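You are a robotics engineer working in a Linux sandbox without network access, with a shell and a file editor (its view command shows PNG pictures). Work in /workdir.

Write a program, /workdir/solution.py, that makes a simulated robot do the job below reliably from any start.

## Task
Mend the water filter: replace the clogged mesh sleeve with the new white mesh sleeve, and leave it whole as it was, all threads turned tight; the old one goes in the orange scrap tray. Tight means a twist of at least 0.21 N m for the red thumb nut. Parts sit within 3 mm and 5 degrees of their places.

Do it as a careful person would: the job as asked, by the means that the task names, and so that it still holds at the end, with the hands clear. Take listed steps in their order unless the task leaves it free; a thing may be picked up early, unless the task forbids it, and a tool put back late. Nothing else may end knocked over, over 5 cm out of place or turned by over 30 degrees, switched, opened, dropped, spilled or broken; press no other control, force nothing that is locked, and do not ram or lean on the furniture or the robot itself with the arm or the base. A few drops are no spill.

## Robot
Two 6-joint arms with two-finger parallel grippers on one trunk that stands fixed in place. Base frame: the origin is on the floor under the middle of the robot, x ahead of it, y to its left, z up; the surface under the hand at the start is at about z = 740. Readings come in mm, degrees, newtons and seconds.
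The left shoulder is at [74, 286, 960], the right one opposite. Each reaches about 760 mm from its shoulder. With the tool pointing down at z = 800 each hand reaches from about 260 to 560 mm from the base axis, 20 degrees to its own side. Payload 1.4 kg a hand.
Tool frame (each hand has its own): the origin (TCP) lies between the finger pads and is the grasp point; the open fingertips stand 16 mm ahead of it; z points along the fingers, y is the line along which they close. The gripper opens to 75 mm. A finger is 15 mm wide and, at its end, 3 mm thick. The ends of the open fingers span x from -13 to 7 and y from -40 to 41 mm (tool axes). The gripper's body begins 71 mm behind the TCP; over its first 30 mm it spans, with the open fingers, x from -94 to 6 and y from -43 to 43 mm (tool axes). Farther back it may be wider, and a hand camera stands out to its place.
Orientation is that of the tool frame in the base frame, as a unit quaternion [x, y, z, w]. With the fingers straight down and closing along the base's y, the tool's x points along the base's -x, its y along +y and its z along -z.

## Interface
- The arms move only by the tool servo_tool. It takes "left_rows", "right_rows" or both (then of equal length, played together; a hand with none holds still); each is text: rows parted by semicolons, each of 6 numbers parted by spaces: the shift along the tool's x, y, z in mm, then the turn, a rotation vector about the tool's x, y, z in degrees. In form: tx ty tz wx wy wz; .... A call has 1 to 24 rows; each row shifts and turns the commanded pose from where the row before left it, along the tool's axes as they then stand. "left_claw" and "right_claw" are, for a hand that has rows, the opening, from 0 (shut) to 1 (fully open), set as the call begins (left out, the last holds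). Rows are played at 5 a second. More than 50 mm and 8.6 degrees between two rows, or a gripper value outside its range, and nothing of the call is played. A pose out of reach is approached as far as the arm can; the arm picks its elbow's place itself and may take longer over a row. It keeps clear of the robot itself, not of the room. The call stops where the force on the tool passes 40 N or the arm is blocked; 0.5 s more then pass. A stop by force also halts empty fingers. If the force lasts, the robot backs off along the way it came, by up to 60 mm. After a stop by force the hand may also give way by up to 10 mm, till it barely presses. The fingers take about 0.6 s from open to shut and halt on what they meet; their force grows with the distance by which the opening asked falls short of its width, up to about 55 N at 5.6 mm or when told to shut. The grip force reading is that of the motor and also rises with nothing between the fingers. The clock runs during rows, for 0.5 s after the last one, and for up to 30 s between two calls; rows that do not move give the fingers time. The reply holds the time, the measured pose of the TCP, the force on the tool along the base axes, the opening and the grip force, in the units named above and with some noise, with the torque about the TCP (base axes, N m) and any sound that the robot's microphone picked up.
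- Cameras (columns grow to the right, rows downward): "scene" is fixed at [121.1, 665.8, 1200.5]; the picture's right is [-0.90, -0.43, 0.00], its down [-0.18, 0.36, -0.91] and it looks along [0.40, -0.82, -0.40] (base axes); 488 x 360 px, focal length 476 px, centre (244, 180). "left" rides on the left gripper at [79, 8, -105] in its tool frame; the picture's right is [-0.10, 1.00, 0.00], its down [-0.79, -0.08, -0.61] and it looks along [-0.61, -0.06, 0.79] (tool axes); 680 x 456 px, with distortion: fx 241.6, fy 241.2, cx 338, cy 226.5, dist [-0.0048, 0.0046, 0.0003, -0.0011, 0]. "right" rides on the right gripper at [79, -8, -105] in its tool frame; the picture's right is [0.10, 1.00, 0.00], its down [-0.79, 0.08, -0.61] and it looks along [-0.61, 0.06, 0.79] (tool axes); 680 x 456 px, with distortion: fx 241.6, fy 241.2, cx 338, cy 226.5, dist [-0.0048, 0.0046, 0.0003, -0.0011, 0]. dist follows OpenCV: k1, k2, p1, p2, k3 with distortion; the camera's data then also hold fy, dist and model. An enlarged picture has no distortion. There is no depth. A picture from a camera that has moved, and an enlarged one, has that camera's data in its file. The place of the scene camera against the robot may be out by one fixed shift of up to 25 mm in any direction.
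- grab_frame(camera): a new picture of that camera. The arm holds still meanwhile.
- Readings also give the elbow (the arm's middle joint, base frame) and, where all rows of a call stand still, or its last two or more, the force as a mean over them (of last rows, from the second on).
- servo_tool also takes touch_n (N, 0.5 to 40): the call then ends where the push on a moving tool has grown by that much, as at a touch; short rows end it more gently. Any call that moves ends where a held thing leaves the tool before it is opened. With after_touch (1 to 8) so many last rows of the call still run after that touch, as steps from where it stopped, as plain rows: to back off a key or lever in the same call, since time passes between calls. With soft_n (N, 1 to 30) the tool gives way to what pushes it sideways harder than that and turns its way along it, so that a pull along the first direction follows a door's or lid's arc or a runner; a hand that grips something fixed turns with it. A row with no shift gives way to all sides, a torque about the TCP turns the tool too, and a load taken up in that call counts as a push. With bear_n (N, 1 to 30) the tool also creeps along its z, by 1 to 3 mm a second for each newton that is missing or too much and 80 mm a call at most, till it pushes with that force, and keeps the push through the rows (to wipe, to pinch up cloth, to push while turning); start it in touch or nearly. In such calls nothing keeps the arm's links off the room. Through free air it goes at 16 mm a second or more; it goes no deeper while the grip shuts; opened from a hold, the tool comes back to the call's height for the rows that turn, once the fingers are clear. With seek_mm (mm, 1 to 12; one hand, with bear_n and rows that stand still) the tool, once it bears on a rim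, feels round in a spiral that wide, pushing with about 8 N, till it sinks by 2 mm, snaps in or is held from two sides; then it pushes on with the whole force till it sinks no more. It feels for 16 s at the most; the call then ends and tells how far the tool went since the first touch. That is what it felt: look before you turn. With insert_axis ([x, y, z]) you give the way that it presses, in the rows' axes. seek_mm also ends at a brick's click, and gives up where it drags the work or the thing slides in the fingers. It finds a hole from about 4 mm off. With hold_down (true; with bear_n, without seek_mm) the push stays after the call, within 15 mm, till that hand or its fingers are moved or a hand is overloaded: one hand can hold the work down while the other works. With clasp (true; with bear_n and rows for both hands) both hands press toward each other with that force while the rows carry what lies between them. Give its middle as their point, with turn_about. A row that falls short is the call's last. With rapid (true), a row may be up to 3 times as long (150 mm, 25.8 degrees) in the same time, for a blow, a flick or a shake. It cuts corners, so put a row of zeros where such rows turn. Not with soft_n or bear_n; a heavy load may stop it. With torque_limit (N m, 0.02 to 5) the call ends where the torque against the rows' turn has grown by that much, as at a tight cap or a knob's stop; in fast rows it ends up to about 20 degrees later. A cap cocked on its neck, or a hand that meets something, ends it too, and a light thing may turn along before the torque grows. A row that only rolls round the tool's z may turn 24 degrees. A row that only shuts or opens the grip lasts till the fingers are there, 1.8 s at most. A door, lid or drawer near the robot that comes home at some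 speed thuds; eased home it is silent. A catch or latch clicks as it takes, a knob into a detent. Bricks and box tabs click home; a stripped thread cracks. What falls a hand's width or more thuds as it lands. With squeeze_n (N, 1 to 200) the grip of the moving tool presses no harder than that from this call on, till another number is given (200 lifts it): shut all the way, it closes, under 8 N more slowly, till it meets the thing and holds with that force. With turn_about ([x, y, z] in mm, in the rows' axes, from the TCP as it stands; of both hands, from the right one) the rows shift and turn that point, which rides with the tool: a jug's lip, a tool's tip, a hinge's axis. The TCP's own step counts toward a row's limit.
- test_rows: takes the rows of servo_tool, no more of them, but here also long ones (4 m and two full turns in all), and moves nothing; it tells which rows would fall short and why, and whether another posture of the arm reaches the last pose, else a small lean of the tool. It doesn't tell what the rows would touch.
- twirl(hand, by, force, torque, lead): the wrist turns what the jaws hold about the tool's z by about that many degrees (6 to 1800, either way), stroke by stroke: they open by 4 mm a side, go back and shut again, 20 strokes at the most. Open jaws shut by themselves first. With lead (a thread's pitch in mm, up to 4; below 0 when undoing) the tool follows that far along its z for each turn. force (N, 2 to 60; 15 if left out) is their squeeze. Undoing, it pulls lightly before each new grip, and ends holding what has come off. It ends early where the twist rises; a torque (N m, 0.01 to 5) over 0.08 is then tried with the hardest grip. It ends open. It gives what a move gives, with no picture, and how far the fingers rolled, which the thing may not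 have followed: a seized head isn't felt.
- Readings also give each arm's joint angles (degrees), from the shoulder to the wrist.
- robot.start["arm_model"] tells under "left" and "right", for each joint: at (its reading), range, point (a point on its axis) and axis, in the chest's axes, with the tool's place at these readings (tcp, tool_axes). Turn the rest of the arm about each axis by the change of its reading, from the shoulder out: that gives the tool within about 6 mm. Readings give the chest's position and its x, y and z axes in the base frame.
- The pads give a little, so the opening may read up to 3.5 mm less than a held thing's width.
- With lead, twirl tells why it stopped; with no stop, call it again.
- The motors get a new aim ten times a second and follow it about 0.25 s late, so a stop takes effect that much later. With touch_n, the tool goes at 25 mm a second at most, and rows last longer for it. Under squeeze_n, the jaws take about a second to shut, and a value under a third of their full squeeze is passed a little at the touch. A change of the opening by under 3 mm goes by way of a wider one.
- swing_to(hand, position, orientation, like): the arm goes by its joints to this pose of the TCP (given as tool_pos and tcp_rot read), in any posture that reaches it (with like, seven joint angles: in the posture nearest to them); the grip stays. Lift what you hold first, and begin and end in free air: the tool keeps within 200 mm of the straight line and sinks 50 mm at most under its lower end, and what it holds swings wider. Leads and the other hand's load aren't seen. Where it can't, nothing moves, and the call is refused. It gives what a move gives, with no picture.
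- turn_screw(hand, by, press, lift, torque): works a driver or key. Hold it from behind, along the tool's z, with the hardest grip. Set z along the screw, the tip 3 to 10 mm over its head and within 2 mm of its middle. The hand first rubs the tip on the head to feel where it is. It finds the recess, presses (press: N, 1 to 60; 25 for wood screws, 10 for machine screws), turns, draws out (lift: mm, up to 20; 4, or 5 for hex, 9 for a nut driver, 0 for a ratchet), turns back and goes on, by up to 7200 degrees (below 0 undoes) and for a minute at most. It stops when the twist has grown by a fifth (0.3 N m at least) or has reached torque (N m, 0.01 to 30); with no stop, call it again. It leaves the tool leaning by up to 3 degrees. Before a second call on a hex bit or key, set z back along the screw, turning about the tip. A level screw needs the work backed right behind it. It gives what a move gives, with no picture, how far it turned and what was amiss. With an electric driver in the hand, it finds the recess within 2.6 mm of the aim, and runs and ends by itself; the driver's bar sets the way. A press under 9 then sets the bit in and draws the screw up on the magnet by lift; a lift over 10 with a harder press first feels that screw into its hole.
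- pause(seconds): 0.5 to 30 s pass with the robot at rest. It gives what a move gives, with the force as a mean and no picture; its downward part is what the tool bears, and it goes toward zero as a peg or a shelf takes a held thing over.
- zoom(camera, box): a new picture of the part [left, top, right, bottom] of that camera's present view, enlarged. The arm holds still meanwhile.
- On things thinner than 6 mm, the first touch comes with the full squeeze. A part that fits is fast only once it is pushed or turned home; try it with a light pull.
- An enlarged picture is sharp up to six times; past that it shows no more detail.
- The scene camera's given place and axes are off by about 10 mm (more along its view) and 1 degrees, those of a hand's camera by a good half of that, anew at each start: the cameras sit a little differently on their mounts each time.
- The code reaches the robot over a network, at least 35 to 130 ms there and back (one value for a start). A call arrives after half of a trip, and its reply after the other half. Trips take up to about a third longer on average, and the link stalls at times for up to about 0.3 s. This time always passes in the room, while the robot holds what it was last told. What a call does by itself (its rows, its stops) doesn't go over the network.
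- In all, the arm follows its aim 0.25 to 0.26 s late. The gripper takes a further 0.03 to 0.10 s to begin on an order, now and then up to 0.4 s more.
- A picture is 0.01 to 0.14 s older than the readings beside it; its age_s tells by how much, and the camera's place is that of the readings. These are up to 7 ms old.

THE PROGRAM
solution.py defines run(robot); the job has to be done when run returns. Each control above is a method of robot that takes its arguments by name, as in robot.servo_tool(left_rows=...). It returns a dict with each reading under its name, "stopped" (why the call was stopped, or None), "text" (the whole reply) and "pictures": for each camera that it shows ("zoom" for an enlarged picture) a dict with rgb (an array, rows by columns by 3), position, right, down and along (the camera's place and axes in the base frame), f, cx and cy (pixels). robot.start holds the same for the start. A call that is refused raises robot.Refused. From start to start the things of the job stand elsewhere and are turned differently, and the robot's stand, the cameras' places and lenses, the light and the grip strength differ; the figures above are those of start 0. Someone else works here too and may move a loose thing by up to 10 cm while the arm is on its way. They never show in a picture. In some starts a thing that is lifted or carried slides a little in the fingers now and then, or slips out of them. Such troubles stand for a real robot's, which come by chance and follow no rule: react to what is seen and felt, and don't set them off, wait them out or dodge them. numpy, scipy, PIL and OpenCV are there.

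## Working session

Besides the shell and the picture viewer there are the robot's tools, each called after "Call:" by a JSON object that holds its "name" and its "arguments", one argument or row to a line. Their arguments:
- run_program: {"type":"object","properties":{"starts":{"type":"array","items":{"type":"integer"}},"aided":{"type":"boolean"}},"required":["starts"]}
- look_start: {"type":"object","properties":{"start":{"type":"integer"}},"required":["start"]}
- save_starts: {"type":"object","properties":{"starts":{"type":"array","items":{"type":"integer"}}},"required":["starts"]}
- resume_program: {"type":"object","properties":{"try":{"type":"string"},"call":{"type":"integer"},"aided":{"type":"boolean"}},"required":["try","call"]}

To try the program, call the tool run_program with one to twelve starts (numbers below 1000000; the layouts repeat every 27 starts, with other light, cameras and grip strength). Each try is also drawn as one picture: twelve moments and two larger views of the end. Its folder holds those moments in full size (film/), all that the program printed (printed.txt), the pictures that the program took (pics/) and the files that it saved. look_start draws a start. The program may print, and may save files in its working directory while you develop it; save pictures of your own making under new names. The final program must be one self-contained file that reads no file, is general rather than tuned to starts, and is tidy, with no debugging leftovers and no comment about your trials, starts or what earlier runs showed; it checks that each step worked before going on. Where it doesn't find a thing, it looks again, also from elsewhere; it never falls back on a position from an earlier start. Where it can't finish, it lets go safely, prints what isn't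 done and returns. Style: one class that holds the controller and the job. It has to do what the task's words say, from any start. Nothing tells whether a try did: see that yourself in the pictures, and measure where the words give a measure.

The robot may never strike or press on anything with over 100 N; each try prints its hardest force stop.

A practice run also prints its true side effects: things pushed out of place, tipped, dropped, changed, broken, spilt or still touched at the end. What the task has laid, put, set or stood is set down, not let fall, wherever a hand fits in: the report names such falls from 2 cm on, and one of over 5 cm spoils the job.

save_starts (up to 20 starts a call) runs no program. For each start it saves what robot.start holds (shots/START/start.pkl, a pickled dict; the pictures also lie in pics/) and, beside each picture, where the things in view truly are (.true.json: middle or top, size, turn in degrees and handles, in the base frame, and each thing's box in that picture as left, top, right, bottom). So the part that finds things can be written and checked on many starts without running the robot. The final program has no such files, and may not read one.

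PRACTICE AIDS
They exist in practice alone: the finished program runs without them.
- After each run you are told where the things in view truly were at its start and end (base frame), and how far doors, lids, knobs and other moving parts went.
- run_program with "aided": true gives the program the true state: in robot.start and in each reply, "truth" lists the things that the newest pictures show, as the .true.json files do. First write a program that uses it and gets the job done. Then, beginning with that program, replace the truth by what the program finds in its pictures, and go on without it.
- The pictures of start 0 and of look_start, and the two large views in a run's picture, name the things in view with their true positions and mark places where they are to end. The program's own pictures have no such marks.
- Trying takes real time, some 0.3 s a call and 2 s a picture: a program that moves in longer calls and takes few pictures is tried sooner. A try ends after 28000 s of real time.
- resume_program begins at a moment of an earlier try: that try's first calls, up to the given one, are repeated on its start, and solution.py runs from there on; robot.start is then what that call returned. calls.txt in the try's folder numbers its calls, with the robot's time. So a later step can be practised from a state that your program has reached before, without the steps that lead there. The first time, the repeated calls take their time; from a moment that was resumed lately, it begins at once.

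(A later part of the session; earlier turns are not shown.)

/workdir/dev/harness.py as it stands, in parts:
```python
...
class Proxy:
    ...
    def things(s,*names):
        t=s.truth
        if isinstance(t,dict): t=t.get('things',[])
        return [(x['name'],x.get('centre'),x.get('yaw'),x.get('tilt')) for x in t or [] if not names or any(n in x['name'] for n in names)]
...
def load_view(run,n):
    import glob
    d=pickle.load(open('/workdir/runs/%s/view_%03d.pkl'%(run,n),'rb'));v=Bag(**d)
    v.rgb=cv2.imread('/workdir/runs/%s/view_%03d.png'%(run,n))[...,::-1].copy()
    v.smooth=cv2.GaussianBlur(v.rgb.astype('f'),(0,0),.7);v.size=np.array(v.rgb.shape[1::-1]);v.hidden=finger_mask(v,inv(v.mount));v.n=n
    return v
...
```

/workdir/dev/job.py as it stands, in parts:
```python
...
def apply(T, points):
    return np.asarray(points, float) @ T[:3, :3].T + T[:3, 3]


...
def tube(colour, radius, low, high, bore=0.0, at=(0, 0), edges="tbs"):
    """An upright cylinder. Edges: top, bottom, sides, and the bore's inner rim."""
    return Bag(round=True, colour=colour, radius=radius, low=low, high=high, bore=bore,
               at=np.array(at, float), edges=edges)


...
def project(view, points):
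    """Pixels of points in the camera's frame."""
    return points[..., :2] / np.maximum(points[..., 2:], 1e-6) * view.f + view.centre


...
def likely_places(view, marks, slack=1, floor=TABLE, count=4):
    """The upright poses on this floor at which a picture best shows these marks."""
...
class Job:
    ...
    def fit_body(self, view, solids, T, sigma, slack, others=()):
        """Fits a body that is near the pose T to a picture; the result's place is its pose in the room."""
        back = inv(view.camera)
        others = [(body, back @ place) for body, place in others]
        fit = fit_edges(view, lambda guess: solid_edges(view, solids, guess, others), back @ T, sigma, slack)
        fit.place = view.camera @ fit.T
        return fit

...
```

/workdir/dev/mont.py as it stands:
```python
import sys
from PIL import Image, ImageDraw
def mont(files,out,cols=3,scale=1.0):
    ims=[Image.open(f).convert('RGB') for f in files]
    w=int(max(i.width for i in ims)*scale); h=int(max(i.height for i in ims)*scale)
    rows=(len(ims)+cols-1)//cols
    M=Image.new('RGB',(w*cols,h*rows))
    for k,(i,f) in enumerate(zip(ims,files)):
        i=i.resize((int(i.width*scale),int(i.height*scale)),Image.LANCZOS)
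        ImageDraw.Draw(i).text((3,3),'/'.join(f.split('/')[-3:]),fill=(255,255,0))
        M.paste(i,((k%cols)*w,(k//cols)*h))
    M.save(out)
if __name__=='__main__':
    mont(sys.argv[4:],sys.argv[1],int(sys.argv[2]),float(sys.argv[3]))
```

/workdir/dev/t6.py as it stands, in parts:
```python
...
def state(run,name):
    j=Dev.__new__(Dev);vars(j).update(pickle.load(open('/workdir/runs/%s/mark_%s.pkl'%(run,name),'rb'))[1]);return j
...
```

```bash
cd /workdir; sed -n 1,420p src/e_job.py
```

```text
    def sight_fingers(self, arm):
        """Measures how the camera sits on the hand from the outline of the fingers."""
        tips = np.array([[x, y, z] for x, z in ((6, 16), (6, -30), (-40, -25)) for y in (-1, 1)], float)
        view = self.look(arm, apply(self.tool(arm), tips * [1, arm.opening / 2 + 8, 1]), 14)
        fits = [fit_edges(view, lambda T: finger_edges(view, T), pose((0, 0, nearer)) @ inv(true_mount(arm, arm.errors)),
                          DOUBT[12:], 15, 0.8) for nearer in (0, -9, 9)]
        fit = max(fits, key=lambda f: f.share)
        if fit.share > 0.7:
            self.learn(arm, fit, None)
        return fit.share > 0.7

    def place_of(self, thing):
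        if thing.arm:
            return self.tool(thing.arm) @ thing.grasp
        return thing.T if thing.rest is None else self.filter @ thing.rest

    def bodies(self, without=()):
        """The filter's body and all parts whose places are known, as (solids, pose)."""
        return [(BODY, self.filter)] + [(t.solids, self.place_of(t)) for t in self.things.values()
                                        if t.name not in without and self.place_of(t) is not None]

    def fit_body(self, view, solids, T, sigma, slack, others=()):
        """Fits a body that is near the pose T to a picture; the result's place is its pose in the room."""
        back = inv(view.camera)
        others = [(body, back @ place) for body, place in others]
        fit = fit_edges(view, lambda guess: solid_edges(view, solids, guess, others), back @ T, sigma, slack)
        fit.place = view.camera @ fit.T
        return fit

    def assembly(self):
        """The solids of the filter's body with the parts that have not been touched yet."""
        return BODY + [s for t in self.things.values() if t.untouched for s in moved(t.solids, t.seat[:3, 3])]

    def fit_filter(self, arm, slack):
        solids = self.assembly()
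        view = self.look(arm, apply(self.filter, corners_of(solids)), slack)
        others = self.bodies([t.name for t in self.things.values() if t.untouched or t.T is not None])[1:]
        return self.fit_body(view, solids, self.filter, [slack] * 3 + [slack / 4] * 3, slack, others)

    def sight_filter(self, arm, near=(0, 0, 60)):
        """Measures anew where the filter stands, most exactly near this point of it; tells whether it was seen."""
        for slack in (6, 20):
            fit = self.fit_filter(arm, slack)
            if fit.share > 0.6:
                self.filter = upright(apply(fit.place, near), yaw_of(fit.place)) @ pose(-np.array(near))
                return True
        return False

    def find_filter(self, arm):
        """Looks for two red nuts the right way apart, and tries the whole filter's outline there."""
        solids = self.assembly()
        for guess in likely_places(self.look(arm), WHOLE_MARKS, 17, count=3):
            view = self.look(arm, apply(guess, corners_of(solids)), 25)
            fit = self.fit_body(view, solids, guess, [25] * 3 + [6] * 3, 20)
            if fit.share > 0.6 and lean_of(fit.place) < 12:
                if self.filter is None:
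                    self.filter = upright(np.append(fit.place[:2, 3], TABLE), yaw_of(fit.place))
                self.learn(arm, fit, self.filter)
                return True
        return False

    def fit_thing(self, arm, thing, guess, shift, lean):
        """Fits a part to a close picture; it may be off the guess by about this shift and lean."""
        view = self.look(arm, apply(guess, corners_of(thing.solids)), shift + 8)
        sigma = [shift, shift, 4, lean, lean, 0.01 if thing.round else shift]
        return self.fit_body(view, thing.solids, guess, sigma, shift + 2, self.bodies([thing.name]))

    def locate(self, arm, thing, guess, slack=6):
        """Measures a part that stands on the table near the guess; tells whether it is there."""
        fit = self.fit_thing(arm, thing, guess, slack, 0.7)
        if fit.share > 0.6:
            thing.T = upright(apply(fit.place, (0, 0, thing.grip)) - [0, 0, thing.grip], yaw_of(fit.place))
        return fit.share > 0.6

    def spot(self, arm, thing, view):
        """Searches a wide picture for a part standing on the table, and checks the likely places closely."""
        if thing.name == "tray":
            thing.T = tray_place(view)
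            return thing.T is not None
        return any(distance_to(self.bodies([thing.name]), guess[None, :3, 3] + [0, 0, 5]) > 5
                   and self.locate(arm, thing, guess, 10) for guess in likely_places(view, thing.marks))

    def search(self, thing, near):
        """Looks for a part from place after place, first from those nearest to this point."""
        thing.T = None
        for x, y in sorted(OUTLOOKS, key=lambda place: np.linalg.norm(near - [60, 0] - place)):
            arm = self.arms["left" if y > 0 else "right"]
            q = self.vantage(arm, (x, y, TABLE + 215), 0)
            if q is not None and self.held(arm) in (None, self.things["old sleeve"]):
                self.travel(arm, self.tool(arm, q))
                if self.spot(arm, thing, self.survey(arm)):
                    return
        raise RuntimeError("the %s was not found" % thing.name)

    def survey(self, arm):
        """A wide picture, in which what the hand holds counts as hiding the view."""
        view, thing = self.look(arm), self.held(arm)
        if thing:
            pixels = project(view, apply(inv(view.camera) @ self.place_of(thing), corners_of(thing.solids)))
            hull = cv2.convexHull(np.round(pixels).astype(np.int32))
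            cv2.polylines(cv2.fillPoly(view.hidden, [hull], 255), [hull], True, 255, 9)
        return view

    def measure_grasp(self, thing):
        """Measures how a part sits in the fingers; tells whether it is still there."""
        arm = thing.arm
        if not self.holds(arm, thing):
            return False
        for shift, lean in ((3, 2), (10, 8)):
            fit = self.fit_thing(arm, thing, self.place_of(thing), shift, lean)
            if fit.share > 0.55:
                thing.grasp = true_mount(arm, arm.errors) @ fit.T
                break
        return True

    # ------------------------------------------------------------ planning

    def clearance(self, tool, opening, without=(), load=None):
        points = hand_points(opening) if load is None else np.vstack([hand_points(opening), load])
        return distance_to(self.bodies(without) + [(SLAB, np.eye(4))], apply(tool, points))

    def grasp_pose(self, thing, T, yaw, tilt):
        return hand_pose(T[:3, 3] + [0, 0, thing.grip], yaw, tilt) @ pose((0, 0, -thing.depth))

    def merit(self, arm, thing, T, yaw, tilt):
        """How well the arm can hold a part at this place and lift it from there; below 0 if it can't."""
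        tool = self.grasp_pose(thing, T, yaw, tilt)
        low = self.solve(arm, tool)
        if self.room(arm, low) < 2 or apply(tool, (110, 0, -95))[2] < TABLE + 35:
            return -1.0
        rise = max(TABLE + 50 + thing.seat[2, 3] + thing.gates[0] - T[2, 3], 60)
        room = min(self.room(arm, low), self.room(arm, self.solve(arm, raised(tool, rise), low)))
        beside = [thing.name] + [t.name for t in self.things.values() if t.rest is not None and t.name != "cover"]
        clear = min(self.clearance(raised(tool, z), thing.width + 16, beside) for z in (0, 25, 50))
        if room < 2 or clear < 3:
            return -1.0
        return min(room, 15) / 15 + min(clear, 20) / 20 - abs(low[5]) / 400

    def best_yaw(self, arm, thing, T, tilt, yaws=None):
        towards = T[:2, 3] - arm.points[0, :2]
        if yaws is None:
            yaws = np.arctan2(towards[1], towards[0]) / DEG + np.arange(-105, 106, 15)
        return max((self.merit(arm, thing, T, yaw, tilt), yaw) for yaw in yaws)

    def plan(self, thing, places, arms=None):
        """The arm, its lean and its yaws that serve best to hold a part at each of these places in turn."""
        plans = []
        for arm in arms or self.arms.values():
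            for tilt in (NUT_TILT,) if "nut" in thing.name else (15, 25, 35):
                for turn in [None] if thing.round else [t + back for t in range(-30, 31, 15) for back in (0, 180)]:
                    found = [self.best_yaw(arm, thing, T, tilt, None if thing.round else [yaw_of(T) + turn]) for T in places]
                    merits, yaws = zip(*found)
                    if min(merits) > 0:
                        cost = tilt / 60 + (0 if thing.round else abs(wrap(turn, 180)) / 150)
                        plans.append(Bag(merit=min(merits) + 0.1 * sum(merits) - cost, arm=arm, tilt=tilt, yaws=yaws))
        return max(plans, key=lambda plan: plan.merit, default=None)

    def free_places(self, thing, near):
        """Bare places on the table for a part, the nearest to this point first."""
        depth = cv2.distanceTransform(np.pad(self.bare, 1).astype(np.uint8), cv2.DIST_L2, 5)[1:-1, 1:-1]
        corners, bodies, places = corners_of(thing.solids)[:, :2], self.bodies([thing.name]), []
        for cell in np.argwhere(depth[::15, ::15] > thing.width / 2 + 10) * 15:
            for yaw in [0] if thing.round else (0, 45, 90, -45):
                T = upright((*(cell + AREA[0]), TABLE), yaw_of(self.filter) + yaw)
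                foot = apply(T, np.column_stack([corners, np.full(len(corners), 3)]))
                cells = np.clip(foot[:, :2] - AREA[0], 0, np.array(depth.shape) - 1).astype(int)
                gap = min(depth[tuple(cells.T)].min() + 15, distance_to(bodies, foot))
                if gap > 25:
                    places.append((np.linalg.norm(T[:2, 3] - near) + abs(yaw) - 4 * min(gap, 55), len(places), T))
        return [T for _, _, T in sorted(places)]

    # ------------------------------------------------------------ carrying

    def held(self, arm):
        return next((t for t in self.things.values() if t.arm is arm), None)

    def travel(self, arm, goal, **options):
        """Goes to the goal from above, no higher than the things on the way call for."""
        self.make_room(arm)
        thing = self.held(arm)
        load = apply(thing.grasp, corners_of(thing.solids)) if thing else None
        start, opening = self.tool(arm, arm.want), max(arm.opening, options.get("opening", 0))
        for height in np.arange(min(start[2, 3], goal[2, 3]), TABLE + 300, 10):
            ends = [self.solve(arm, raised(start, max(height - start[2, 3], 0)), arm.want),
                    self.solve(arm, raised(goal, max(height - goal[2, 3], 0)))]
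            if min(self.room(arm, q) for q in ends) < -4:
                break
            tools = [self.tool(arm, ends[0] + share * (ends[1] - ends[0])) for share in np.linspace(0, 1, 24)]
            lowest = min(apply(T, [[0, 0, 17]] if load is None else load)[:, 2].min() for T in tools)
            if lowest > TABLE + 35 and all(self.clearance(T, opening, [thing and thing.name], load) > 14 for T in tools):
                if height > start[2, 3] + 1:
                    self.glide(arm, tools[0], 25, rest=0)
                self.swing(arm, ends[1], **options)
                self.anchor(arm)
                if height > goal[2, 3] + 1:
                    self.glide(arm, goal, 25)
                return
        raise RuntimeError("there is no clear way for the %s arm" % arm.hand)

    def make_room(self, arm):
        """Parks the other arm out of this one's way."""
        arm.parked = False
        for other in self.arms.values():
            if other is not arm and not other.parked:
                self.park(other)

    def park(self, arm):
        tool = self.tool(arm, arm.want)
        for height in (200, 170, 140):
            if tool[2, 3] < TABLE + height and self.room(arm, self.solve(arm, raised(tool, TABLE + height - tool[2, 3]), arm.want)) > -4:
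                self.lift(arm, TABLE + height - tool[2, 3], 25, rest=0)
                break
        self.swing(arm, self.solve(arm, hand_pose((270, HANDS[arm.hand] * 400, TABLE + 250), 0, 15)), rest=0)
        arm.parked = True

    def holds(self, arm, thing):
        return -4.5 < arm.opening - thing.width < 2.5

    def take(self, arm, thing):
        thing.grasp = inv(self.tool(arm)) @ self.place_of(thing)
        thing.arm, thing.rest, thing.T, thing.untouched = arm, None, None, False

    def sight(self, arm, thing):
        """Measures anew where a part stands; tells whether it is still about there."""
        if thing.rest is None:
            return self.locate(arm, thing, thing.T)
        return self.sight_filter(arm, apply(thing.rest, (0, 0, thing.grip)))

    def pick(self, thing, plan):
        """Takes a part and lifts it clear; tells whether that worked."""
        arm, clear = plan.arm, thing.top - thing.grip - thing.depth + 22

        def hold(height):
            return raised(self.grasp_pose(thing, self.place_of(thing), plan.yaws[0], plan.tilt), height)

        self.travel(arm, hold(clear + 25), opening=min(thing.width + 24, FULL_OPENING))
        if not self.sight(arm, thing):
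            return False
        for _ in range(3):
            aimed = hold(clear)
            self.aim(arm, aimed, tolerance=1.5)
            if not self.sight(arm, thing):
                return False
            if np.linalg.norm((hold(clear) - aimed)[:2, 3]) < 2:
                break
        self.glide(arm, hold(0), 8)
        self.grip(arm, 0)
        if not self.holds(arm, thing):
            self.grip(arm, min(thing.width + 24, FULL_OPENING))
            self.lift(arm, clear + 10)
            return False
        way = 15 if thing.rest is None else thing.gates[0] + 15
        self.take(arm, thing)
        self.lift(arm, way, 6)
        return self.measure_grasp(thing)

    def lower(self, arm, way, beyond=7.0):
        """Lowers the hand by this way and somewhat beyond; tells how far above the way's end it was stopped."""
        end = self.tool(arm)[2, 3] - way
        self.lift(arm, -way - beyond, 4)
        return self.tool(arm)[2, 3] - end

    def let_go(self, thing):
        arm = thing.arm
        self.lift(arm, self.tool(arm)[2, 3] - self.tool(arm, arm.want)[2, 3] - 2)
        place = self.place_of(thing)
        thing.T, thing.arm = upright(place[:3, 3], yaw_of(place)), None
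        self.grip(arm, min(thing.width + 16, FULL_OPENING))
        self.lift(arm, 45)

    def turned_to(self, thing, position, yaw):
        """The upright pose of a held part at this place, with the hand facing along yaw."""
        return upright(position, yaw - (yaw_of(self.tool(thing.arm)) + 180 - yaw_of(self.place_of(thing))))

    def carry(self, thing, T):
        """Brings a held part to this pose; tells whether it is still in the fingers."""
        self.travel(thing.arm, T @ inv(thing.grasp))
        return self.measure_grasp(thing)

    def set_down(self, thing, T):
        """Stands a held part at this place, above which it is."""
        arm = thing.arm
        self.glide(arm, raised(T, 8) @ inv(thing.grasp), 10)
        way = self.place_of(thing)[2, 3] - T[2, 3]
        for _ in range(3):
            if self.lower(arm, way) > -4:
                break
            way = 0
        self.let_go(thing)

    def put_aside(self, thing, near=None):
        arm, now = thing.arm, self.place_of(thing)
        tool = self.tool(arm)
        tilt, turn = 180 - lean_of(tool), yaw_of(tool) + 180 - yaw_of(now)
        for T in self.free_places(thing, now[:2, 3] - [110, 0] if near is None else near)[:60]:
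            yaws = None if thing.round else yaw_of(T) + turn + np.array([0, 180])
            merit, yaw = self.best_yaw(arm, thing, T, tilt, yaws)
            if merit > 1.3:
                T = self.turned_to(thing, T[:3, 3], yaw)
                if not self.carry(thing, raised(T, 36)):
                    return False
                self.set_down(thing, T)
                return True
        raise RuntimeError("there is no free place for the " + thing.name)

    def scrap(self, thing):
        """Stands a held part in the tray."""
        arm, tray = thing.arm, self.things["tray"]
        for _ in range(4):
            floor = raised(tray.T, 4)
            merit, yaw = self.best_yaw(arm, thing, floor, 180 - lean_of(self.tool(arm)))
            if merit < 0:
                return False
            T = self.turned_to(thing, floor[:3, 3], yaw)
            if not self.carry(thing, raised(T, 55)):
                return False
            if not self.spot(arm, tray, self.survey(arm)):
                self.search(tray, T[:2, 3])
            elif np.linalg.norm((tray.T - T)[:2, 3]) < 15:
                self.set_down(thing, T)
                return True
        return False

    # ------------------------------------------------------------ fitting parts

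    def seat_of(self, thing):
        """Where a part belongs; the strainer goes where its sleeve stands."""
        below = self.things["new sleeve"]
        if thing.name == "strainer" and below.rest is not None:
            return self.filter @ pose(np.append(apply(below.rest, (0, 0, below.top))[:2], thing.seat[2, 3]))
        return self.filter @ thing.seat

    def line_up(self, thing, height, yaw, shift):
        """Brings a held part to this height over its seat, until the camera shows the two in line."""
        arm = thing.arm
        points = [(0, 0, 0)] if thing.round else [(0, y, 0) for y in STUDS]
        for turn in range(4):
            if not self.measure_grasp(thing) or not self.sight_filter(arm, apply(thing.seat, (0, 0, height))):
                return False
            seat = self.seat_of(thing)
            if thing.round:
                seat = self.turned_to(thing, seat[:3, 3], yaw)
            elif abs(wrap(yaw_of(seat) - yaw_of(self.place_of(thing)))) > 90:
                seat = seat @ pose(turn=(0, 0, 180))
            goal = pose((*shift, height)) @ seat
            miss = apply(goal, points) - apply(self.place_of(thing), points)
            if turn and np.linalg.norm(miss[:, :2], axis=1).max() < 1.0 + 0.2 * turn and abs(miss[0, 2]) < 3:
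                break
            self.aim(arm, goal @ inv(thing.grasp), apply(thing.grasp, points), 0.9)
        return True

    def height_of(self, thing):
        return self.place_of(thing)[2, 3] - self.seat_of(thing)[2, 3]

    def insert(self, thing, yaw):
        """Carries a part over its seat and lowers it through what it has to pass; tells whether that worked."""
        arm, seat = thing.arm, self.seat_of(thing)
        seat = self.turned_to(thing, seat[:3, 3], yaw)
        self.travel(arm, raised(seat, thing.gates[0] + 22) @ inv(thing.grasp))
        for gate in thing.gates:
            for shift in FEELERS:
                if not self.line_up(thing, gate + 5, yaw, shift):
                    return False
                self.lower(arm, self.height_of(thing) - gate, 10)
                if self.height_of(thing) < gate - 4.5:
                    break
                self.lift(arm, self.tool(arm)[2, 3] - self.tool(arm, arm.want)[2, 3] + 10)
            else:
                return False
        return True

    def fit_in(self, thing, yaw):
        """Puts a held part onto its seat; tells whether the camera then shows it there."""
        arm = thing.arm
        if not self.insert(thing, yaw):
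            return False
        self.lower(arm, self.height_of(thing))
        self.let_go(thing)
        thing.rest, thing.T = inv(self.filter) @ thing.T, None
        return self.sits(arm, thing)

    def sits(self, arm, thing):
        """Measures how a part sits on the filter; tells whether that is its right place."""
        if not self.sight_filter(arm, thing.seat[:3, 3] + [0, 0, thing.top]):
            return False
        fit = self.fit_thing(arm, thing, self.place_of(thing), 3, 2)
        if fit.share < 0.55:
            return False
        thing.rest = inv(self.filter) @ fit.place
        off = apply(thing.rest, (0, 0, thing.top)) - apply(thing.seat, (0, 0, thing.top))
        print(thing.name, "sits", off, lean_of(thing.rest), yaw_of(thing.rest))
        return np.linalg.norm(off[:2]) < 3.5 and abs(off[2]) < 2.5

    # ------------------------------------------------------------ the nuts

    def stroke_range(self, arm, nut, stud):
        """The widest run of yaws over which the arm can turn a nut on this stud."""
        towards = stud[:2, 3] - arm.points[0, :2]
        yaws = np.arctan2(towards[1], towards[0]) / DEG + np.arange(-120, 121, 5)
        best, run, q = [], [], None
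        for yaw in yaws:
            tool = self.grasp_pose(nut, stud, yaw, NUT_TILT)
            q = self.solve(arm, tool, q)
            high = None if q is None else self.solve(arm, raised(tool, 25), q)
            run = run + [yaw] if min(self.room(arm, q), self.room(arm, high)) > 3 else []
            best = max(best, run, key=len)
        return (best[0], best[-1]) if best else (0, 0)

    def stroke(self, arm, nut, T, yaws, climb, opening, pace=20, **options):
        """Sets the fingers, then turns the hand about the nut's axis between two yaws, rising by climb."""
        count = int(abs(yaws[1] - yaws[0]) / pace) + 2
        even = np.arange(1, count + 1) / count
        path = [arm.want]
        for share in (even + np.sin(even * np.pi / 2) ** 2) / 2:
            tool = self.grasp_pose(nut, raised(T, share * climb), yaws[0] + share * (yaws[1] - yaws[0]), NUT_TILT)
            path.append(self.solve(arm, tool, path[-1]))
        return self.follow(arm, path, rest=0, opening=opening, rapid=True, **options)

    def nut_plan(self, nut):
        stud = self.seat_of(nut)
```

```bash
cd /workdir; sed -n 421,1000p src/e_job.py; cat dev/harness.py
```

```text
        spans = [(self.stroke_range(arm, nut, stud), arm) for arm in self.arms.values()]
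        return max(spans, key=lambda s: min(s[0][1] - s[0][0], 200) - np.linalg.norm(stud[:2, 3] - s[1].points[0, :2]) / 10)

    def come_to_nut(self, arm, nut, yaw):
        """Sets the open fingers around a nut on its stud."""
        self.travel(arm, raised(self.grasp_pose(nut, self.place_of(nut), yaw, NUT_TILT), 55), opening=nut.width + 8)
        if not self.sight(arm, nut):
            raise RuntimeError("the filter is not where it was")
        self.aim(arm, self.grasp_pose(nut, raised(self.place_of(nut), 18), yaw, NUT_TILT), tolerance=1.5)
        self.glide(arm, self.grasp_pose(nut, self.place_of(nut), yaw, NUT_TILT), 6)

    def unscrew(self, nut):
        (low, high), arm = self.nut_plan(nut)
        loose, climb = nut.width + 8, PITCH * (high - low) / 360
        self.come_to_nut(arm, nut, low)
        stud = self.place_of(nut)
        for count, rise in enumerate(np.arange(0, 14, climb)):
            T = raised(stud, rise)
            if not self.stroke(arm, nut, T, (low, high), climb, 0) or not self.holds(arm, nut):
                raise RuntimeError("the fingers missed the " + nut.name)
            T = raised(T, climb)
            if rise + climb > 5.5:
                before = self.tool(arm)[2, 3]
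                self.lift(arm, 11, rest=0)
                if self.tool(arm)[2, 3] > before + 5:
                    nut.rest, nut.T = None, raised(T, self.tool(arm)[2, 3] - before)
                    self.take(arm, nut)
                    self.lift(arm, 22, 8)
                    return
                self.glide(arm, self.grasp_pose(nut, T, high, NUT_TILT), rest=0)
            self.stroke(arm, nut, T, (high, low), 0, loose)
            if count % 3 == 2:
                self.anchor(arm)
        raise RuntimeError("the %s does not come off" % nut.name)

    def tighten(self, arm, nut, T, yaw):
        """Turns a nut on in small steps from this yaw; tells by how much, and whether it became tight."""
        self.grip(arm, 0)
        twists = []
        for turned in range(4, 61, 4):
            self.follow(arm, [self.solve(arm, self.grasp_pose(nut, T, yaw - turned, NUT_TILT), arm.want)], rest=0)
            twists.append(arm.moment[2])
            if len(twists) > 1 and twists[-1] > TIGHT and twists[-2] > 0.7 * TIGHT or len(twists) > 5 and max(twists) < 0.2:
                break
        print("twists", np.round(twists, 2))
        return turned, twists[-1] > TIGHT and self.holds(arm, nut)

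    def screw_on(self, nut):
        """Sets a nut on its stud, runs it down and tightens it; tells whether it then sits there."""
        (low, high), arm = self.nut_plan(nut)
        loose, front = nut.width + 8, np.clip(0, low + 65, high)
        self.fetch(nut, None, [arm])
        if not self.insert(nut, front):
            return False
        self.lower(arm, self.height_of(nut) - THREAD, 4)
        nut.arm, nut.rest = None, raised(nut.seat, THREAD)
        seat, yaw, left, tight = self.seat_of(nut), front, THREAD, False
        for count in range(30):
            T, climb = raised(seat, max(left, 0) - 1.5 * (count < 2)), PITCH * (low - yaw) / 360
            free = self.stroke(arm, nut, T, (yaw, low), climb, 0, 20 if left + climb > 0.9 else 8, torque_limit=0.2)
            if not self.holds(arm, nut) or left < -4:
                break
            now = low + wrap(yaw_of(self.tool(arm, arm.want)) + 180 - low - 90) + 90
            left -= PITCH * (yaw - now) / 360
            T = raised(seat, max(left, 0))
            if not free or arm.moment[2] > 0.25:
                self.stroke(arm, nut, T, (now, front), 0, loose)
                self.anchor(arm)
                turned, tight = self.tighten(arm, nut, T, front)
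                now, left = front - turned, left - PITCH * turned / 360
                if tight:
                    break
            self.stroke(arm, nut, T, (now, high), 0, loose)
            if count % 3 == 2 or arm.adrift:
                self.anchor(arm)
            yaw = high
        print(nut.name, "left", left, count)
        self.grip(arm, nut.width + 14)
        self.lift(arm, 40)
        nut.rest = raised(nut.seat, max(left, 0))
        return self.sits(arm, nut) and tight

    # ------------------------------------------------------------ the job

    def get_bearings(self, arm):
        """Calibrates the arm on its fingers and on the filter, and looks over the table."""
        side = HANDS[arm.hand]
        self.make_room(arm)
        for x, y, yaw in ((250, 170, 0), (270, 120, -50), (260, 220, 40)):
            self.swing(arm, self.vantage(arm, (x, side * y, TABLE + 210), side * yaw), opening=30)
            seen = self.sight_fingers(arm)
            self.grip(arm, FULL_OPENING)
            if self.sight_fingers(arm) and seen:
                break
        if not arm.sightings:
            raise RuntimeError("the %s camera does not show its fingers" % arm.hand)
        for x, y, yaw in ((390, 40, -20), (330, -20, -50), (420, 90, 20), (400, -20, -70), (320, 100, 0)):
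            q = self.vantage(arm, (x, side * y, TABLE + 210), side * yaw)
            if q is not None and self.swing(arm, q) and self.find_filter(arm):
                break
        else:
            raise RuntimeError("the filter was not found")
        for x, y, z, yaw in ((0, 50, 175, 50), (10, 50, 160, -80), (-40, 70, 150, -20)):
            q = self.vantage(arm, apply(self.filter, (x, side * y, z)), side * yaw, 12)
            if q is not None:
                self.swing(arm, q, opening=FULL_OPENING)
                fit = self.fit_filter(arm, 15)
                if fit.share > 0.6:
                    self.learn(arm, fit, self.filter)
        for x, y, yaw in ((380, 60, 0), (270, 130, 0)):
            self.swing(arm, self.vantage(arm, (x, side * y, TABLE + 235), side * yaw))
            view = self.look(arm)
            self.bare |= bare_table(view)
            for name in ("new sleeve", "tray"):
                if self.things[name].T is None:
                    self.spot(arm, self.things[name], view)

    def recover(self, thing):
        """Finds a part again that is not where it should be."""
        near, arm = self.place_of(thing)[:2, 3], thing.arm
        print("the %s is missing; looking for it" % thing.name)
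        thing.arm = thing.rest = None
        thing.untouched = False
        if arm:
            self.grip(arm, FULL_OPENING)
        self.search(thing, near)

    def fetch(self, thing, target, arms=None):
        """Takes a part into a hand that can also reach the target; gives the plan for that."""
        for _ in range(6):
            place = self.place_of(thing)
            direct = self.plan(thing, [place] if target is None else [place, target], arms)
            plan = direct or self.plan(thing, [place])
            if plan is None:
                break
            print(thing.name, plan.arm.hand, plan.merit, plan.tilt, np.round(plan.yaws), direct is not None)
            if not self.pick(thing, plan):
                self.recover(thing)
            elif direct:
                return plan
            elif not self.put_aside(thing, np.array([300, 0])):
                self.recover(thing)
        raise RuntimeError("the %s could not be picked up" % thing.name)

    def clear_away(self, thing):
        """Takes a part off the filter and stands it on the table."""
        while thing.T is None:
            if thing.arm is None:
                self.fetch(thing, None)
            if not self.put_aside(thing):
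                self.recover(thing)

    def discard(self, thing):
        tray = self.things["tray"]
        if tray.T is None:
            self.search(tray, self.filter[:2, 3] + [0, 200])
        for _ in range(4):
            self.fetch(thing, tray.T)
            if self.scrap(thing):
                return
            if not (self.measure_grasp(thing) and self.put_aside(thing)):
                self.recover(thing)
        raise RuntimeError("the %s is not in the tray" % thing.name)

    def install(self, thing):
        for _ in range(4):
            if "nut" in thing.name:
                done = self.screw_on(thing)
            else:
                done = self.fit_in(thing, self.fetch(thing, self.seat_of(thing)).yaws[1])
            if done:
                return
            if thing.arm and not (self.measure_grasp(thing) and self.put_aside(thing)):
                self.recover(thing)
        raise RuntimeError("the %s does not go into its place" % thing.name)

    def mend(self):
        parts = self.things
        for arm in self.arms.values():
            self.get_bearings(arm)
        if parts["new sleeve"].T is None:
            self.search(parts["new sleeve"], self.filter[:2, 3])
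        self.mark("cal")
        for name in ("right nut", "left nut"):
            self.unscrew(parts[name])
            self.clear_away(parts[name])
        self.mark("nuts")
        for name in ("cover", "strainer"):
            self.clear_away(parts[name])
        self.mark("open")
        self.discard(parts["old sleeve"])
        for name in ("new sleeve", "strainer", "cover", "left nut", "right nut"):
            self.mark(name.replace(" ", "_"))
            self.install(parts[name])
        for arm in self.arms.values():
            if not arm.parked:
                self.park(arm)
import pickle, sys, os, time, numpy as np, cv2
import job
from job import *
np.set_printoptions(linewidth=200,suppress=True,precision=2)
class Proxy:
    def __init__(s,r,n=0): s.r=r;s.n=n;s.start=r.start;s.Refused=r.Refused;s.truth=r.start.get('truth');s.log=[];s.last=r.start
    def __getattr__(s,name):
        f=getattr(s.r,name)
        def call(**kw):
            s.n+=1;out=f(**kw)
            if name in('zoom','grab_frame'): s.truth=out.get('truth')
            if 'left_tool_pos' in out: s.last=out
            s.log.append((s.n,name,kw,{k:v for k,v in out.items() if k!='pictures'}))
            if out.get('stopped'): print('  #%d STOPPED'%s.n,out['stopped'])
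            for l in out.get('text','').split('\n'):
                if any(w in l for w in('sound','heard','thud','click','crack')): print('  #%d'%s.n,l)
            return out
        return call
    def things(s,*names):
        t=s.truth
        if isinstance(t,dict): t=t.get('things',[])
        return [(x['name'],x.get('centre'),x.get('yaw'),x.get('tilt')) for x in t or [] if not names or any(n in x['name'] for n in names)]
PX=[None]
def draw(view,fit):
    im=view.rgb.copy()
    if hasattr(view,'hidden'):
        c,_=cv2.findContours(view.hidden,cv2.RETR_LIST,cv2.CHAIN_APPROX_SIMPLE);cv2.drawContours(im,c,-1,(90,90,200),1)
    if hasattr(fit,'edges'):
        for u,g,sg in zip(fit.edges.pixels,fit.good,fit.edges.signed):
            cv2.circle(im,tuple((u*16).astype(int)),16,((0,255,0) if sg else (0,255,255)) if g else (255,0,255),-1,cv2.LINE_AA,4)
    cv2.putText(im,'%.2f'%fit.share,(5,450),0,.6,(255,255,0),2)
    return im
_fit=job.fit_edges;CNT={}
def fit_logged(view,*a,**k):
    fit=_fit(view,*a,**k)
    if PX[0] is not None:
        n=getattr(view,'n',PX[0].n);CNT[n]=CNT.get(n,0)+1
        cv2.imwrite('fit_%03d_%d.jpg'%(n,CNT[n]),draw(view,fit)[...,::-1])
    return fit
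job.fit_edges=fit_edges=fit_logged
class Dev(Job):
    def look(s,arm,*a,**k):
        v=Job.look(s,arm,*a,**k);v.n=s.robot.n
        pickle.dump(dict(hand=arm.hand,f=v.f,centre=v.centre,opening=v.opening,camera=v.camera,q=arm.q,sense=arm.sense,errors=arm.errors,mount=true_mount(arm,arm.errors),filter=s.filter,truth=s.robot.truth),open('view_%03d.pkl'%v.n,'wb'));cv2.imwrite('view_%03d.png'%v.n,v.rgb[...,::-1])
        return v
    def mark(s,name):
        print('MARK',name,'call',s.robot.n,'t',s.robot.last['time'])
        pickle.dump((s.robot.n,{k:v for k,v in vars(s).items() if k!='robot'}),open('mark_%s.pkl'%name,'wb'))
    def show(s,arm,tag=''):
        T=s.tool(arm);off=unstep(inv(forward(arm,arm.want))@forward(arm,arm.q));W=s.tool(arm,arm.want)
        print('#%d'%s.robot.n,tag,arm.hand,'tcp',T[:3,3],'off',T[:3,3]-W[:3,3],off[3:],'lag',arm.order-arm.q,'F',arm.force,'M',arm.moment,'op',arm.opening,s.robot.last[arm.hand+'_finger_force'])
def begin(robot,cls=Dev,resume=None):
    p=PX[0]=Proxy(robot)
    if resume is None: return cls(p)
    p.n,state=pickle.load(open('/workdir/runs/%s/mark_%s.pkl'%resume,'rb'))
    j=cls.__new__(cls);vars(j).update(state);j.robot=p
    old=j.things;j.things={n:make_thing(n,*part) for n,part in PARTS.items()}
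    for n,o in old.items():
        t=j.things[n]
        if hasattr(o,'rest'):
            for k in vars(o):
                if k in('rest','T','arm','grasp','untouched') or not hasattr(t,k): setattr(t,k,getattr(o,k))
        elif o.seat is None: t.rest=None;t.untouched=False;t.T=o.T;t.arm=o.arm;t.grasp=o.grasp
    return j
def finish(j): pickle.dump(j.robot.log,open('log.pkl','wb'))
def load_view(run,n):
    import glob
    d=pickle.load(open('/workdir/runs/%s/view_%03d.pkl'%(run,n),'rb'));v=Bag(**d)
    v.rgb=cv2.imread('/workdir/runs/%s/view_%03d.png'%(run,n))[...,::-1].copy()
    v.smooth=cv2.GaussianBlur(v.rgb.astype('f'),(0,0),.7);v.size=np.array(v.rgb.shape[1::-1]);v.hidden=finger_mask(v,inv(v.mount));v.n=n
    return v
def tile(ims,out='/workdir/dev/m.png',cols=3,scale=1):
    h=max(i.shape[0] for i in ims);w=max(i.shape[1] for i in ims);rows=(len(ims)+cols-1)//cols
    M=np.zeros((h*rows,w*cols,3),'uint8')
    for k,i in enumerate(ims): M[(k//cols)*h:(k//cols)*h+i.shape[0],(k%cols)*w:(k%cols)*w+i.shape[1]]=i
    cv2.imwrite(out,cv2.resize(M,None,fx=scale,fy=scale,interpolation=cv2.INTER_AREA)[...,::-1])
```

```bash
cd /workdir; ls runs | tail -20; ls runs/017_start7 | head -30; cat runs/017_start7/printed.txt; echo; cat runs/017_start3/printed.txt | cut -c1-250; cat dev/t6.py dev/t7.py dev/lay.py
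```

```text
011_start14
012_start1
012_start14
012_start16
012_start5
013_start1
013_start14
013_start16
013_start5
014_start1
015_start1
016_start5
017_start0
017_start10
017_start12
017_start2
017_start20
017_start26
017_start3
017_start7
calls.txt
film
film.png
fit_003_1.jpg
fit_003_2.jpg
fit_003_3.jpg
fit_005_1.jpg
fit_005_2.jpg
fit_005_3.jpg
fit_008_1.jpg
fit_010_1.jpg
fit_013_1.jpg
fit_015_1.jpg
fit_018_1.jpg
fit_023_1.jpg
fit_023_2.jpg
fit_023_3.jpg
fit_025_1.jpg
fit_025_2.jpg
fit_025_3.jpg
fit_028_1.jpg
fit_030_1.jpg
fit_033_1.jpg
fit_035_1.jpg
fit_042_1.jpg
fit_076_1.jpg
fit_085_1.jpg
fit_119_1.jpg
fit_128_1.jpg
fit_130_1.jpg
MARK cal call 39 t 71.9
MARK nuts call 124 t 287.3
cover right 1.8644375043430026 15 [4.] True
strainer right 1.932076457150687 15 [30.] True
MARK open call 164 t 358.7
old sleeve right 1.5226296577787717 15 [30. 59.] True
MARK new_sleeve call 186 t 398.1
new sleeve right 1.5218891319232817 15 [ 1. 30.] True
the new sleeve is missing; looking for it
new sleeve right 1.5215937847794372 15 [-9. 30.] True
new sleeve sits [-0.77 -0.07 -0.32] 0.5667233390658987 34.858635515307185
MARK strainer call 219 t 448.6
strainer right 1.8791248246503458 15 [144.  30.] True
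strainer sits [-0.84 -0.48  0.82] 1.2682540353911531 -0.13157943816770135
MARK cover call 246 t 490.6
cover right 2.039073375048823 15 [50.  5.] True
cover sits [0.91 0.04 0.04] 0.012765923418811886 -0.2585464067393538
MARK left_nut call 281 t 539.0
left nut right 1.8866984824429425 15.0 [81.] True
  #336 STOPPED stopped in row 18 (right hand): the torque grew by the amount asked; the commanded pose is now the measured one
twists [0.24 0.17 0.29 0.37 0.37 0.34 0.62]
left nut left -0.03616717263960252 10
left nut sits [-0.32 -0.06  0.68] 1.3231923322829517 -0.0066472712447764645
MARK right_nut call 350 t 697.7
right nut right 1.8562479955088262 15.0 [75.] True
  #405 STOPPED stopped in row 11 (right hand): the torque grew by the amount asked; the commanded pose is now the measured one
twists [0.11 0.18 0.32 0.27 0.31 0.4  0.52]
right nut left -0.022219433101592842 10
right nut sits [-0.62  0.14  0.79] 0.6950995544283011 -0.0012774299082805693
DONE

MARK cal call 39 t 75.0
MARK nuts call 128 t 308.0
cover left 1.8494211975177808 15 [3.] True
strainer left 1.9438254083142867 15 [-37.] True
MARK open call 166 t 379.2
old sleeve left 1.5352022956874358 15 [-37.  -1.] True
MARK new_sleeve call 186 t 414.2
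new sleeve right 1.4922330327322042 15 [84. 49.] True
the new sleeve is missing; looking for it
Traceback (most recent call last):
  File "solution.py", line 5, in run
    try: j.mend();print('DONE')
         ~~~~~~^^
  File "/workdir/dev/job.py", line 1352, in mend
    self.install(parts[name])
    ~~~~~~~~~~~~^^^^^^^^^^^^^
  File "/workdir/dev/job.py", line 1328, in install
    done = self.fit_in(thing, self.fetch(thing, self.seat_of(thing)).yaws[1])
                              ~~~~~~~~~~^^^^^^^^^^^^^^^^^^^^^^^^^^^^
  File "/workdir/dev/job.py", line 1301, in fetch
    raise RuntimeError("the %s could not be picked up" % thing.name)
RuntimeError: the new sleeve could not be picked up
from harness import *
import glob
def state(run,name):
    j=Dev.__new__(Dev);vars(j).update(pickle.load(open('/workdir/runs/%s/mark_%s.pkl'%(run,name),'rb'))[1]);return j
if __name__=='__main__':
  for s in(0,2,12,20,3,10,7,26):
    j=state('017_start%d'%s,'cal');print(s,j.filter[:3,3],j.things['new sleeve'].T[:3,3],j.things['tray'].T[:3,3])
    for n in('right nut','left nut'):
        t=j.things[n];(low,high),a=j.nut_plan(t);print('  ',n,a.hand,round(low),round(high),[round(j.room(a,j.solve(a,raised(j.grasp_pose(t,j.place_of(t),low,15),z)))) for z in(0,25,55,70,90)],[round(j.room(a,j.solve(a,raised(j.grasp_pose(t,j.place_of(t),(low+high)/2,15),z)))) for z in(0,25,55,70,90,130)])
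  print(a.limits)
from t6 import *
j=state('017_start10','new_sleeve');t=j.things['new sleeve']
for P in((216,-52),(195,-15)):
  T=upright((*P,740))
  for a in j.arms.values():
    for tilt in(-15,0,15,25,35):
        out=[]
        for yaw in np.arange(30,181,15)*-HANDS[a.hand]:
            g=j.grasp_pose(t,T,yaw,tilt);out.append('%4d/%3d'%(j.room(a,j.solve(a,g)),min(j.clearance(raised(g,z),62,[t.name]) for z in(0,25,50))))
        print(P,a.hand,tilt,' '.join(out))
import pickle, numpy as np, cv2
from scipy.spatial.transform import Rotation as Rot
np.set_printoptions(linewidth=200,suppress=True,precision=2)
tiles=[]
for s in range(27):
    d=pickle.load(open(f'shots/{s}/start.pkl','rb'))
    for h in ('left','right'):
        p=d['pictures'][h];R=Rot.from_quat(d[h+'_tcp_rot'])
        print(s,h,R.inv().apply(p['position']-d[h+'_tool_pos']).round(0),R.inv().apply(p['along']),R.inv().apply(p['right']),end=' | ')
    print()
    p=d['pictures']['scene']
    xs=np.arange(750,100,-2.);ys=np.arange(450,-350,-2.)
    X,Y=np.meshgrid(xs,ys,indexing='ij');P=np.stack([X,Y,X*0+745],-1)-p['position']
    z=P@p['along'];u=p['f']*(P@p['right'])/z+p['cx'];v=p['f']*(P@p['down'])/z+p['cy']
    t=cv2.remap(p['rgb'],u.astype('f'),v.astype('f'),cv2.INTER_LINEAR).copy()
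    for x in range(200,700,100): cv2.line(t,(0,(750-x)//2),(400,(750-x)//2),(0,255,0),1)
    for y in range(-300,500,100): cv2.line(t,((450-y)//2,0),((450-y)//2,400),(0,255,0) if y else (255,255,0),1)
    cv2.putText(t,str(s),(5,20),0,0.7,(255,255,0),2)
    tiles.append(t)
tiles+= [tiles[0]*0]*3
cv2.imwrite('dev/m.png',np.vstack([np.hstack(tiles[i*5:i*5+5]) for i in range(6)])[...,::-1])
```

View /workdir/start0/pics/000_scene.png

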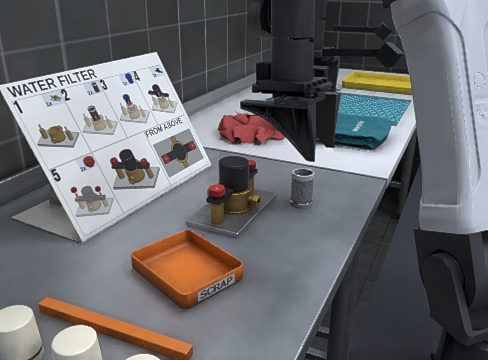

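```bash
cd /workdir; export OMP_NUM_THREADS=1; cp -r src src_v3; cd dev; cat > t8.py <<'E'
from t6 import *
import copy
# shares of new-sleeve fits on zoomed views, for model variants; and false candidates
def variant(top,mid,foot):
    return [tube('white',22.9,62,72,bore=18.9,edges=top),tube('mesh',22,10,62,bore=19.5,edges=mid),tube('white',22.9,9.5,10,bore=18.9,edges=''),tube('steel',22.9,0,9.5,bore=18.9,edges=foot)]
V=[variant('tbsi','b','bs'),variant('tsi','b','bs'),variant('si','b','bs'),variant('ti','b','bs')]
for s in (0,2,3,7,10,12,20,26):
    run='017_start%d'%s;j=state(run,'cal');t=j.things['new sleeve']
    ns=sorted(int(f[-7:-4]) for f in glob.glob('/workdir/runs/%s/view_*.pkl'%run))
    for n in ns:
        if not(15<n<46 or 185<n<205): continue
        v=load_view(run,n)
        if v.f<450: continue
        for g in likely_places(v,t.marks)[:1]:
            u=project(v,apply(inv(v.camera),g[:3,3]+[0,0,36]))
            if np.abs(u-v.size/2).max()>70: continue
            out=[j.fit_body(v,m,g,[10,10,4,.7,.7,.01],12) for m in V]
            print(s,n,int(v.f),g[:2,3],np.array([o.share for o in out]),np.array([o.place[:3,3]-out[0].place[:3,3] for o in out[1:]]).ravel().round(1))
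E
python3 t8.py
```

```text
0 25 1340 [ 417. -209.] [0.79 0.95 0.91 0.98] [-0.   0.   0.   0.5 -1.1 -1.6 -0.   0.   0. ]
2 21 1324 [ 516. -293.] [0.85 1.   1.   1.  ] [-0.   0.   0.   0.5 -0.9 -0.9  0.  -0.1 -0.1]
3 20 1275 [241. -47.] [0.75 0.95 0.92 0.99] [ 0.  -0.  -0.   0.2 -0.4 -1.   0.  -0.   0. ]
3 197 1094 [190. -13.] [0.59 0.57 0.7  0.61] [ 0.  -0.   0.2 -0.  -0.5  4.6  0.  -0.   0.2]
3 202 1153 [190. -11.] [0.65 0.68 0.78 0.73] [-0.   0.   0.1  0.   0.   0.1 -0.   0.   0.1]
7 18 1324 [ 434. -293.] [0.75 0.94 0.87 0.95] [-0.   0.   0.   0.7 -1.6 -1.8  0.  -0.  -0. ]
7 193 1206 [ 414. -356.] [0.8  0.97 0.97 1.  ] [-0.   0.   0.1  0.2 -0.2 -0.6 -0.   0.   0. ]
7 196 684 [ 416. -358.] [0.87 0.98 0.99 0.98] [-0.   0.   0.   0.2 -0.  -0.5 -0.   0.   0.1]
7 198 612 [ 417. -358.] [0.86 0.99 1.   1.  ] [-0.  -0.   0.   0.2 -0.  -0.6 -0.  -0.   0. ]
10 18 1245 [216. -53.] [0.74 0.94 0.9  0.99] [ 0.   0.   0.   0.1 -0.5 -1.   0.   0.   0. ]
12 18 1261 [ 423. -106.] [0.8  0.97 0.96 1.  ] [-0.   0.   0.   0.3 -0.4 -1.  -0.   0.   0.1]
12 23 652 [ 402. -138.] [0.54 0.54 0.72 0.53] [-0.7 -0.   0.4 -0.6 -0.4  0.4 -0.6 -0.1  0.4]
12 25 637 [ 401. -139.] [0.47 0.42 0.6  0.39] [-3.  -3.3  1.5 -2.7 -3.4  1.1 -2.8 -3.4  1.2]
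20 18 1323 [ 476. -190.] [0.82 0.99 0.97 1.  ] [-0.   0.   0.   0.5 -0.8 -1.2 -0.   0.   0. ]
20 23 660 [ 473. -170.] [0.73 0.77 0.75 0.78] [-0.1  0.   0.  -3.  -0.1  3.5 -0.1  0.   0. ]
20 25 648 [ 473. -175.] [0.93 1.   1.   1.  ] [-0.1 -0.   0.1 -2.1 -0.1  2.4 -0.2 -0.   0.2]
26 18 1187 [ 296. -196.] [0.78 0.95 0.92 0.98] [-0.   0.   0.   0.  -0.8 -1.3  0.   0.   0. ]
26 189 765 [ 296. -197.] [0.83 0.99 1.   0.99] [-0.  -0.   0.   0.1  0.1 -0.5 -0.  -0.   0. ]
26 191 693 [ 295. -197.] [0.76 0.91 0.99 0.92] [-0.  -0.   0.1  0.1  0.1 -0.4  0.   0.  -0.1]
26 202 494 [443.  -2.] [0.34 0.33 0.28 0.19] [ 4.2 -1.2 -1.  -1.2 -0.9 -3.   3.3 -0.6 -1.9]
```

```bash
cd /workdir; python3 dev/mont.py dev/m.png 3 0.6 runs/017_start3/fit_197_1.jpg runs/017_start3/fit_202_1.jpg runs/017_start3/fit_189_1.jpg runs/017_start12/view_023.png runs/017_start20/view_023.png runs/017_start3/view_201.png; ls runs/017_start3 | grep -E "_(19|20)[0-9]" | tr '\n' ' '
```

```text
fit_192_1.jpg fit_197_1.jpg fit_202_1.jpg view_192.pkl view_192.png view_196.pkl view_196.png view_197.pkl view_197.png view_201.pkl view_201.png view_202.pkl view_202.png Traceback (most recent call last):
  File "/workdir/dev/mont.py", line 14, in <module>
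    mont(sys.argv[4:],sys.argv[1],int(sys.argv[2]),float(sys.argv[3]))
    ~~~~^^^^^^^^^^^^^^^^^^^^^^^^^^^^^^^^^^^^^^^^^^^^^^^^^^^^^^^^^^^^^^
  File "/workdir/dev/mont.py", line 4, in mont
    ims=[Image.open(f).convert('RGB') for f in files]
         ~~~~~~~~~~^^^
    fp = builtins.open(filename, "rb")
FileNotFoundError: [Errno 2] No such file or directory: 'runs/017_start3/fit_189_1.jpg'
```

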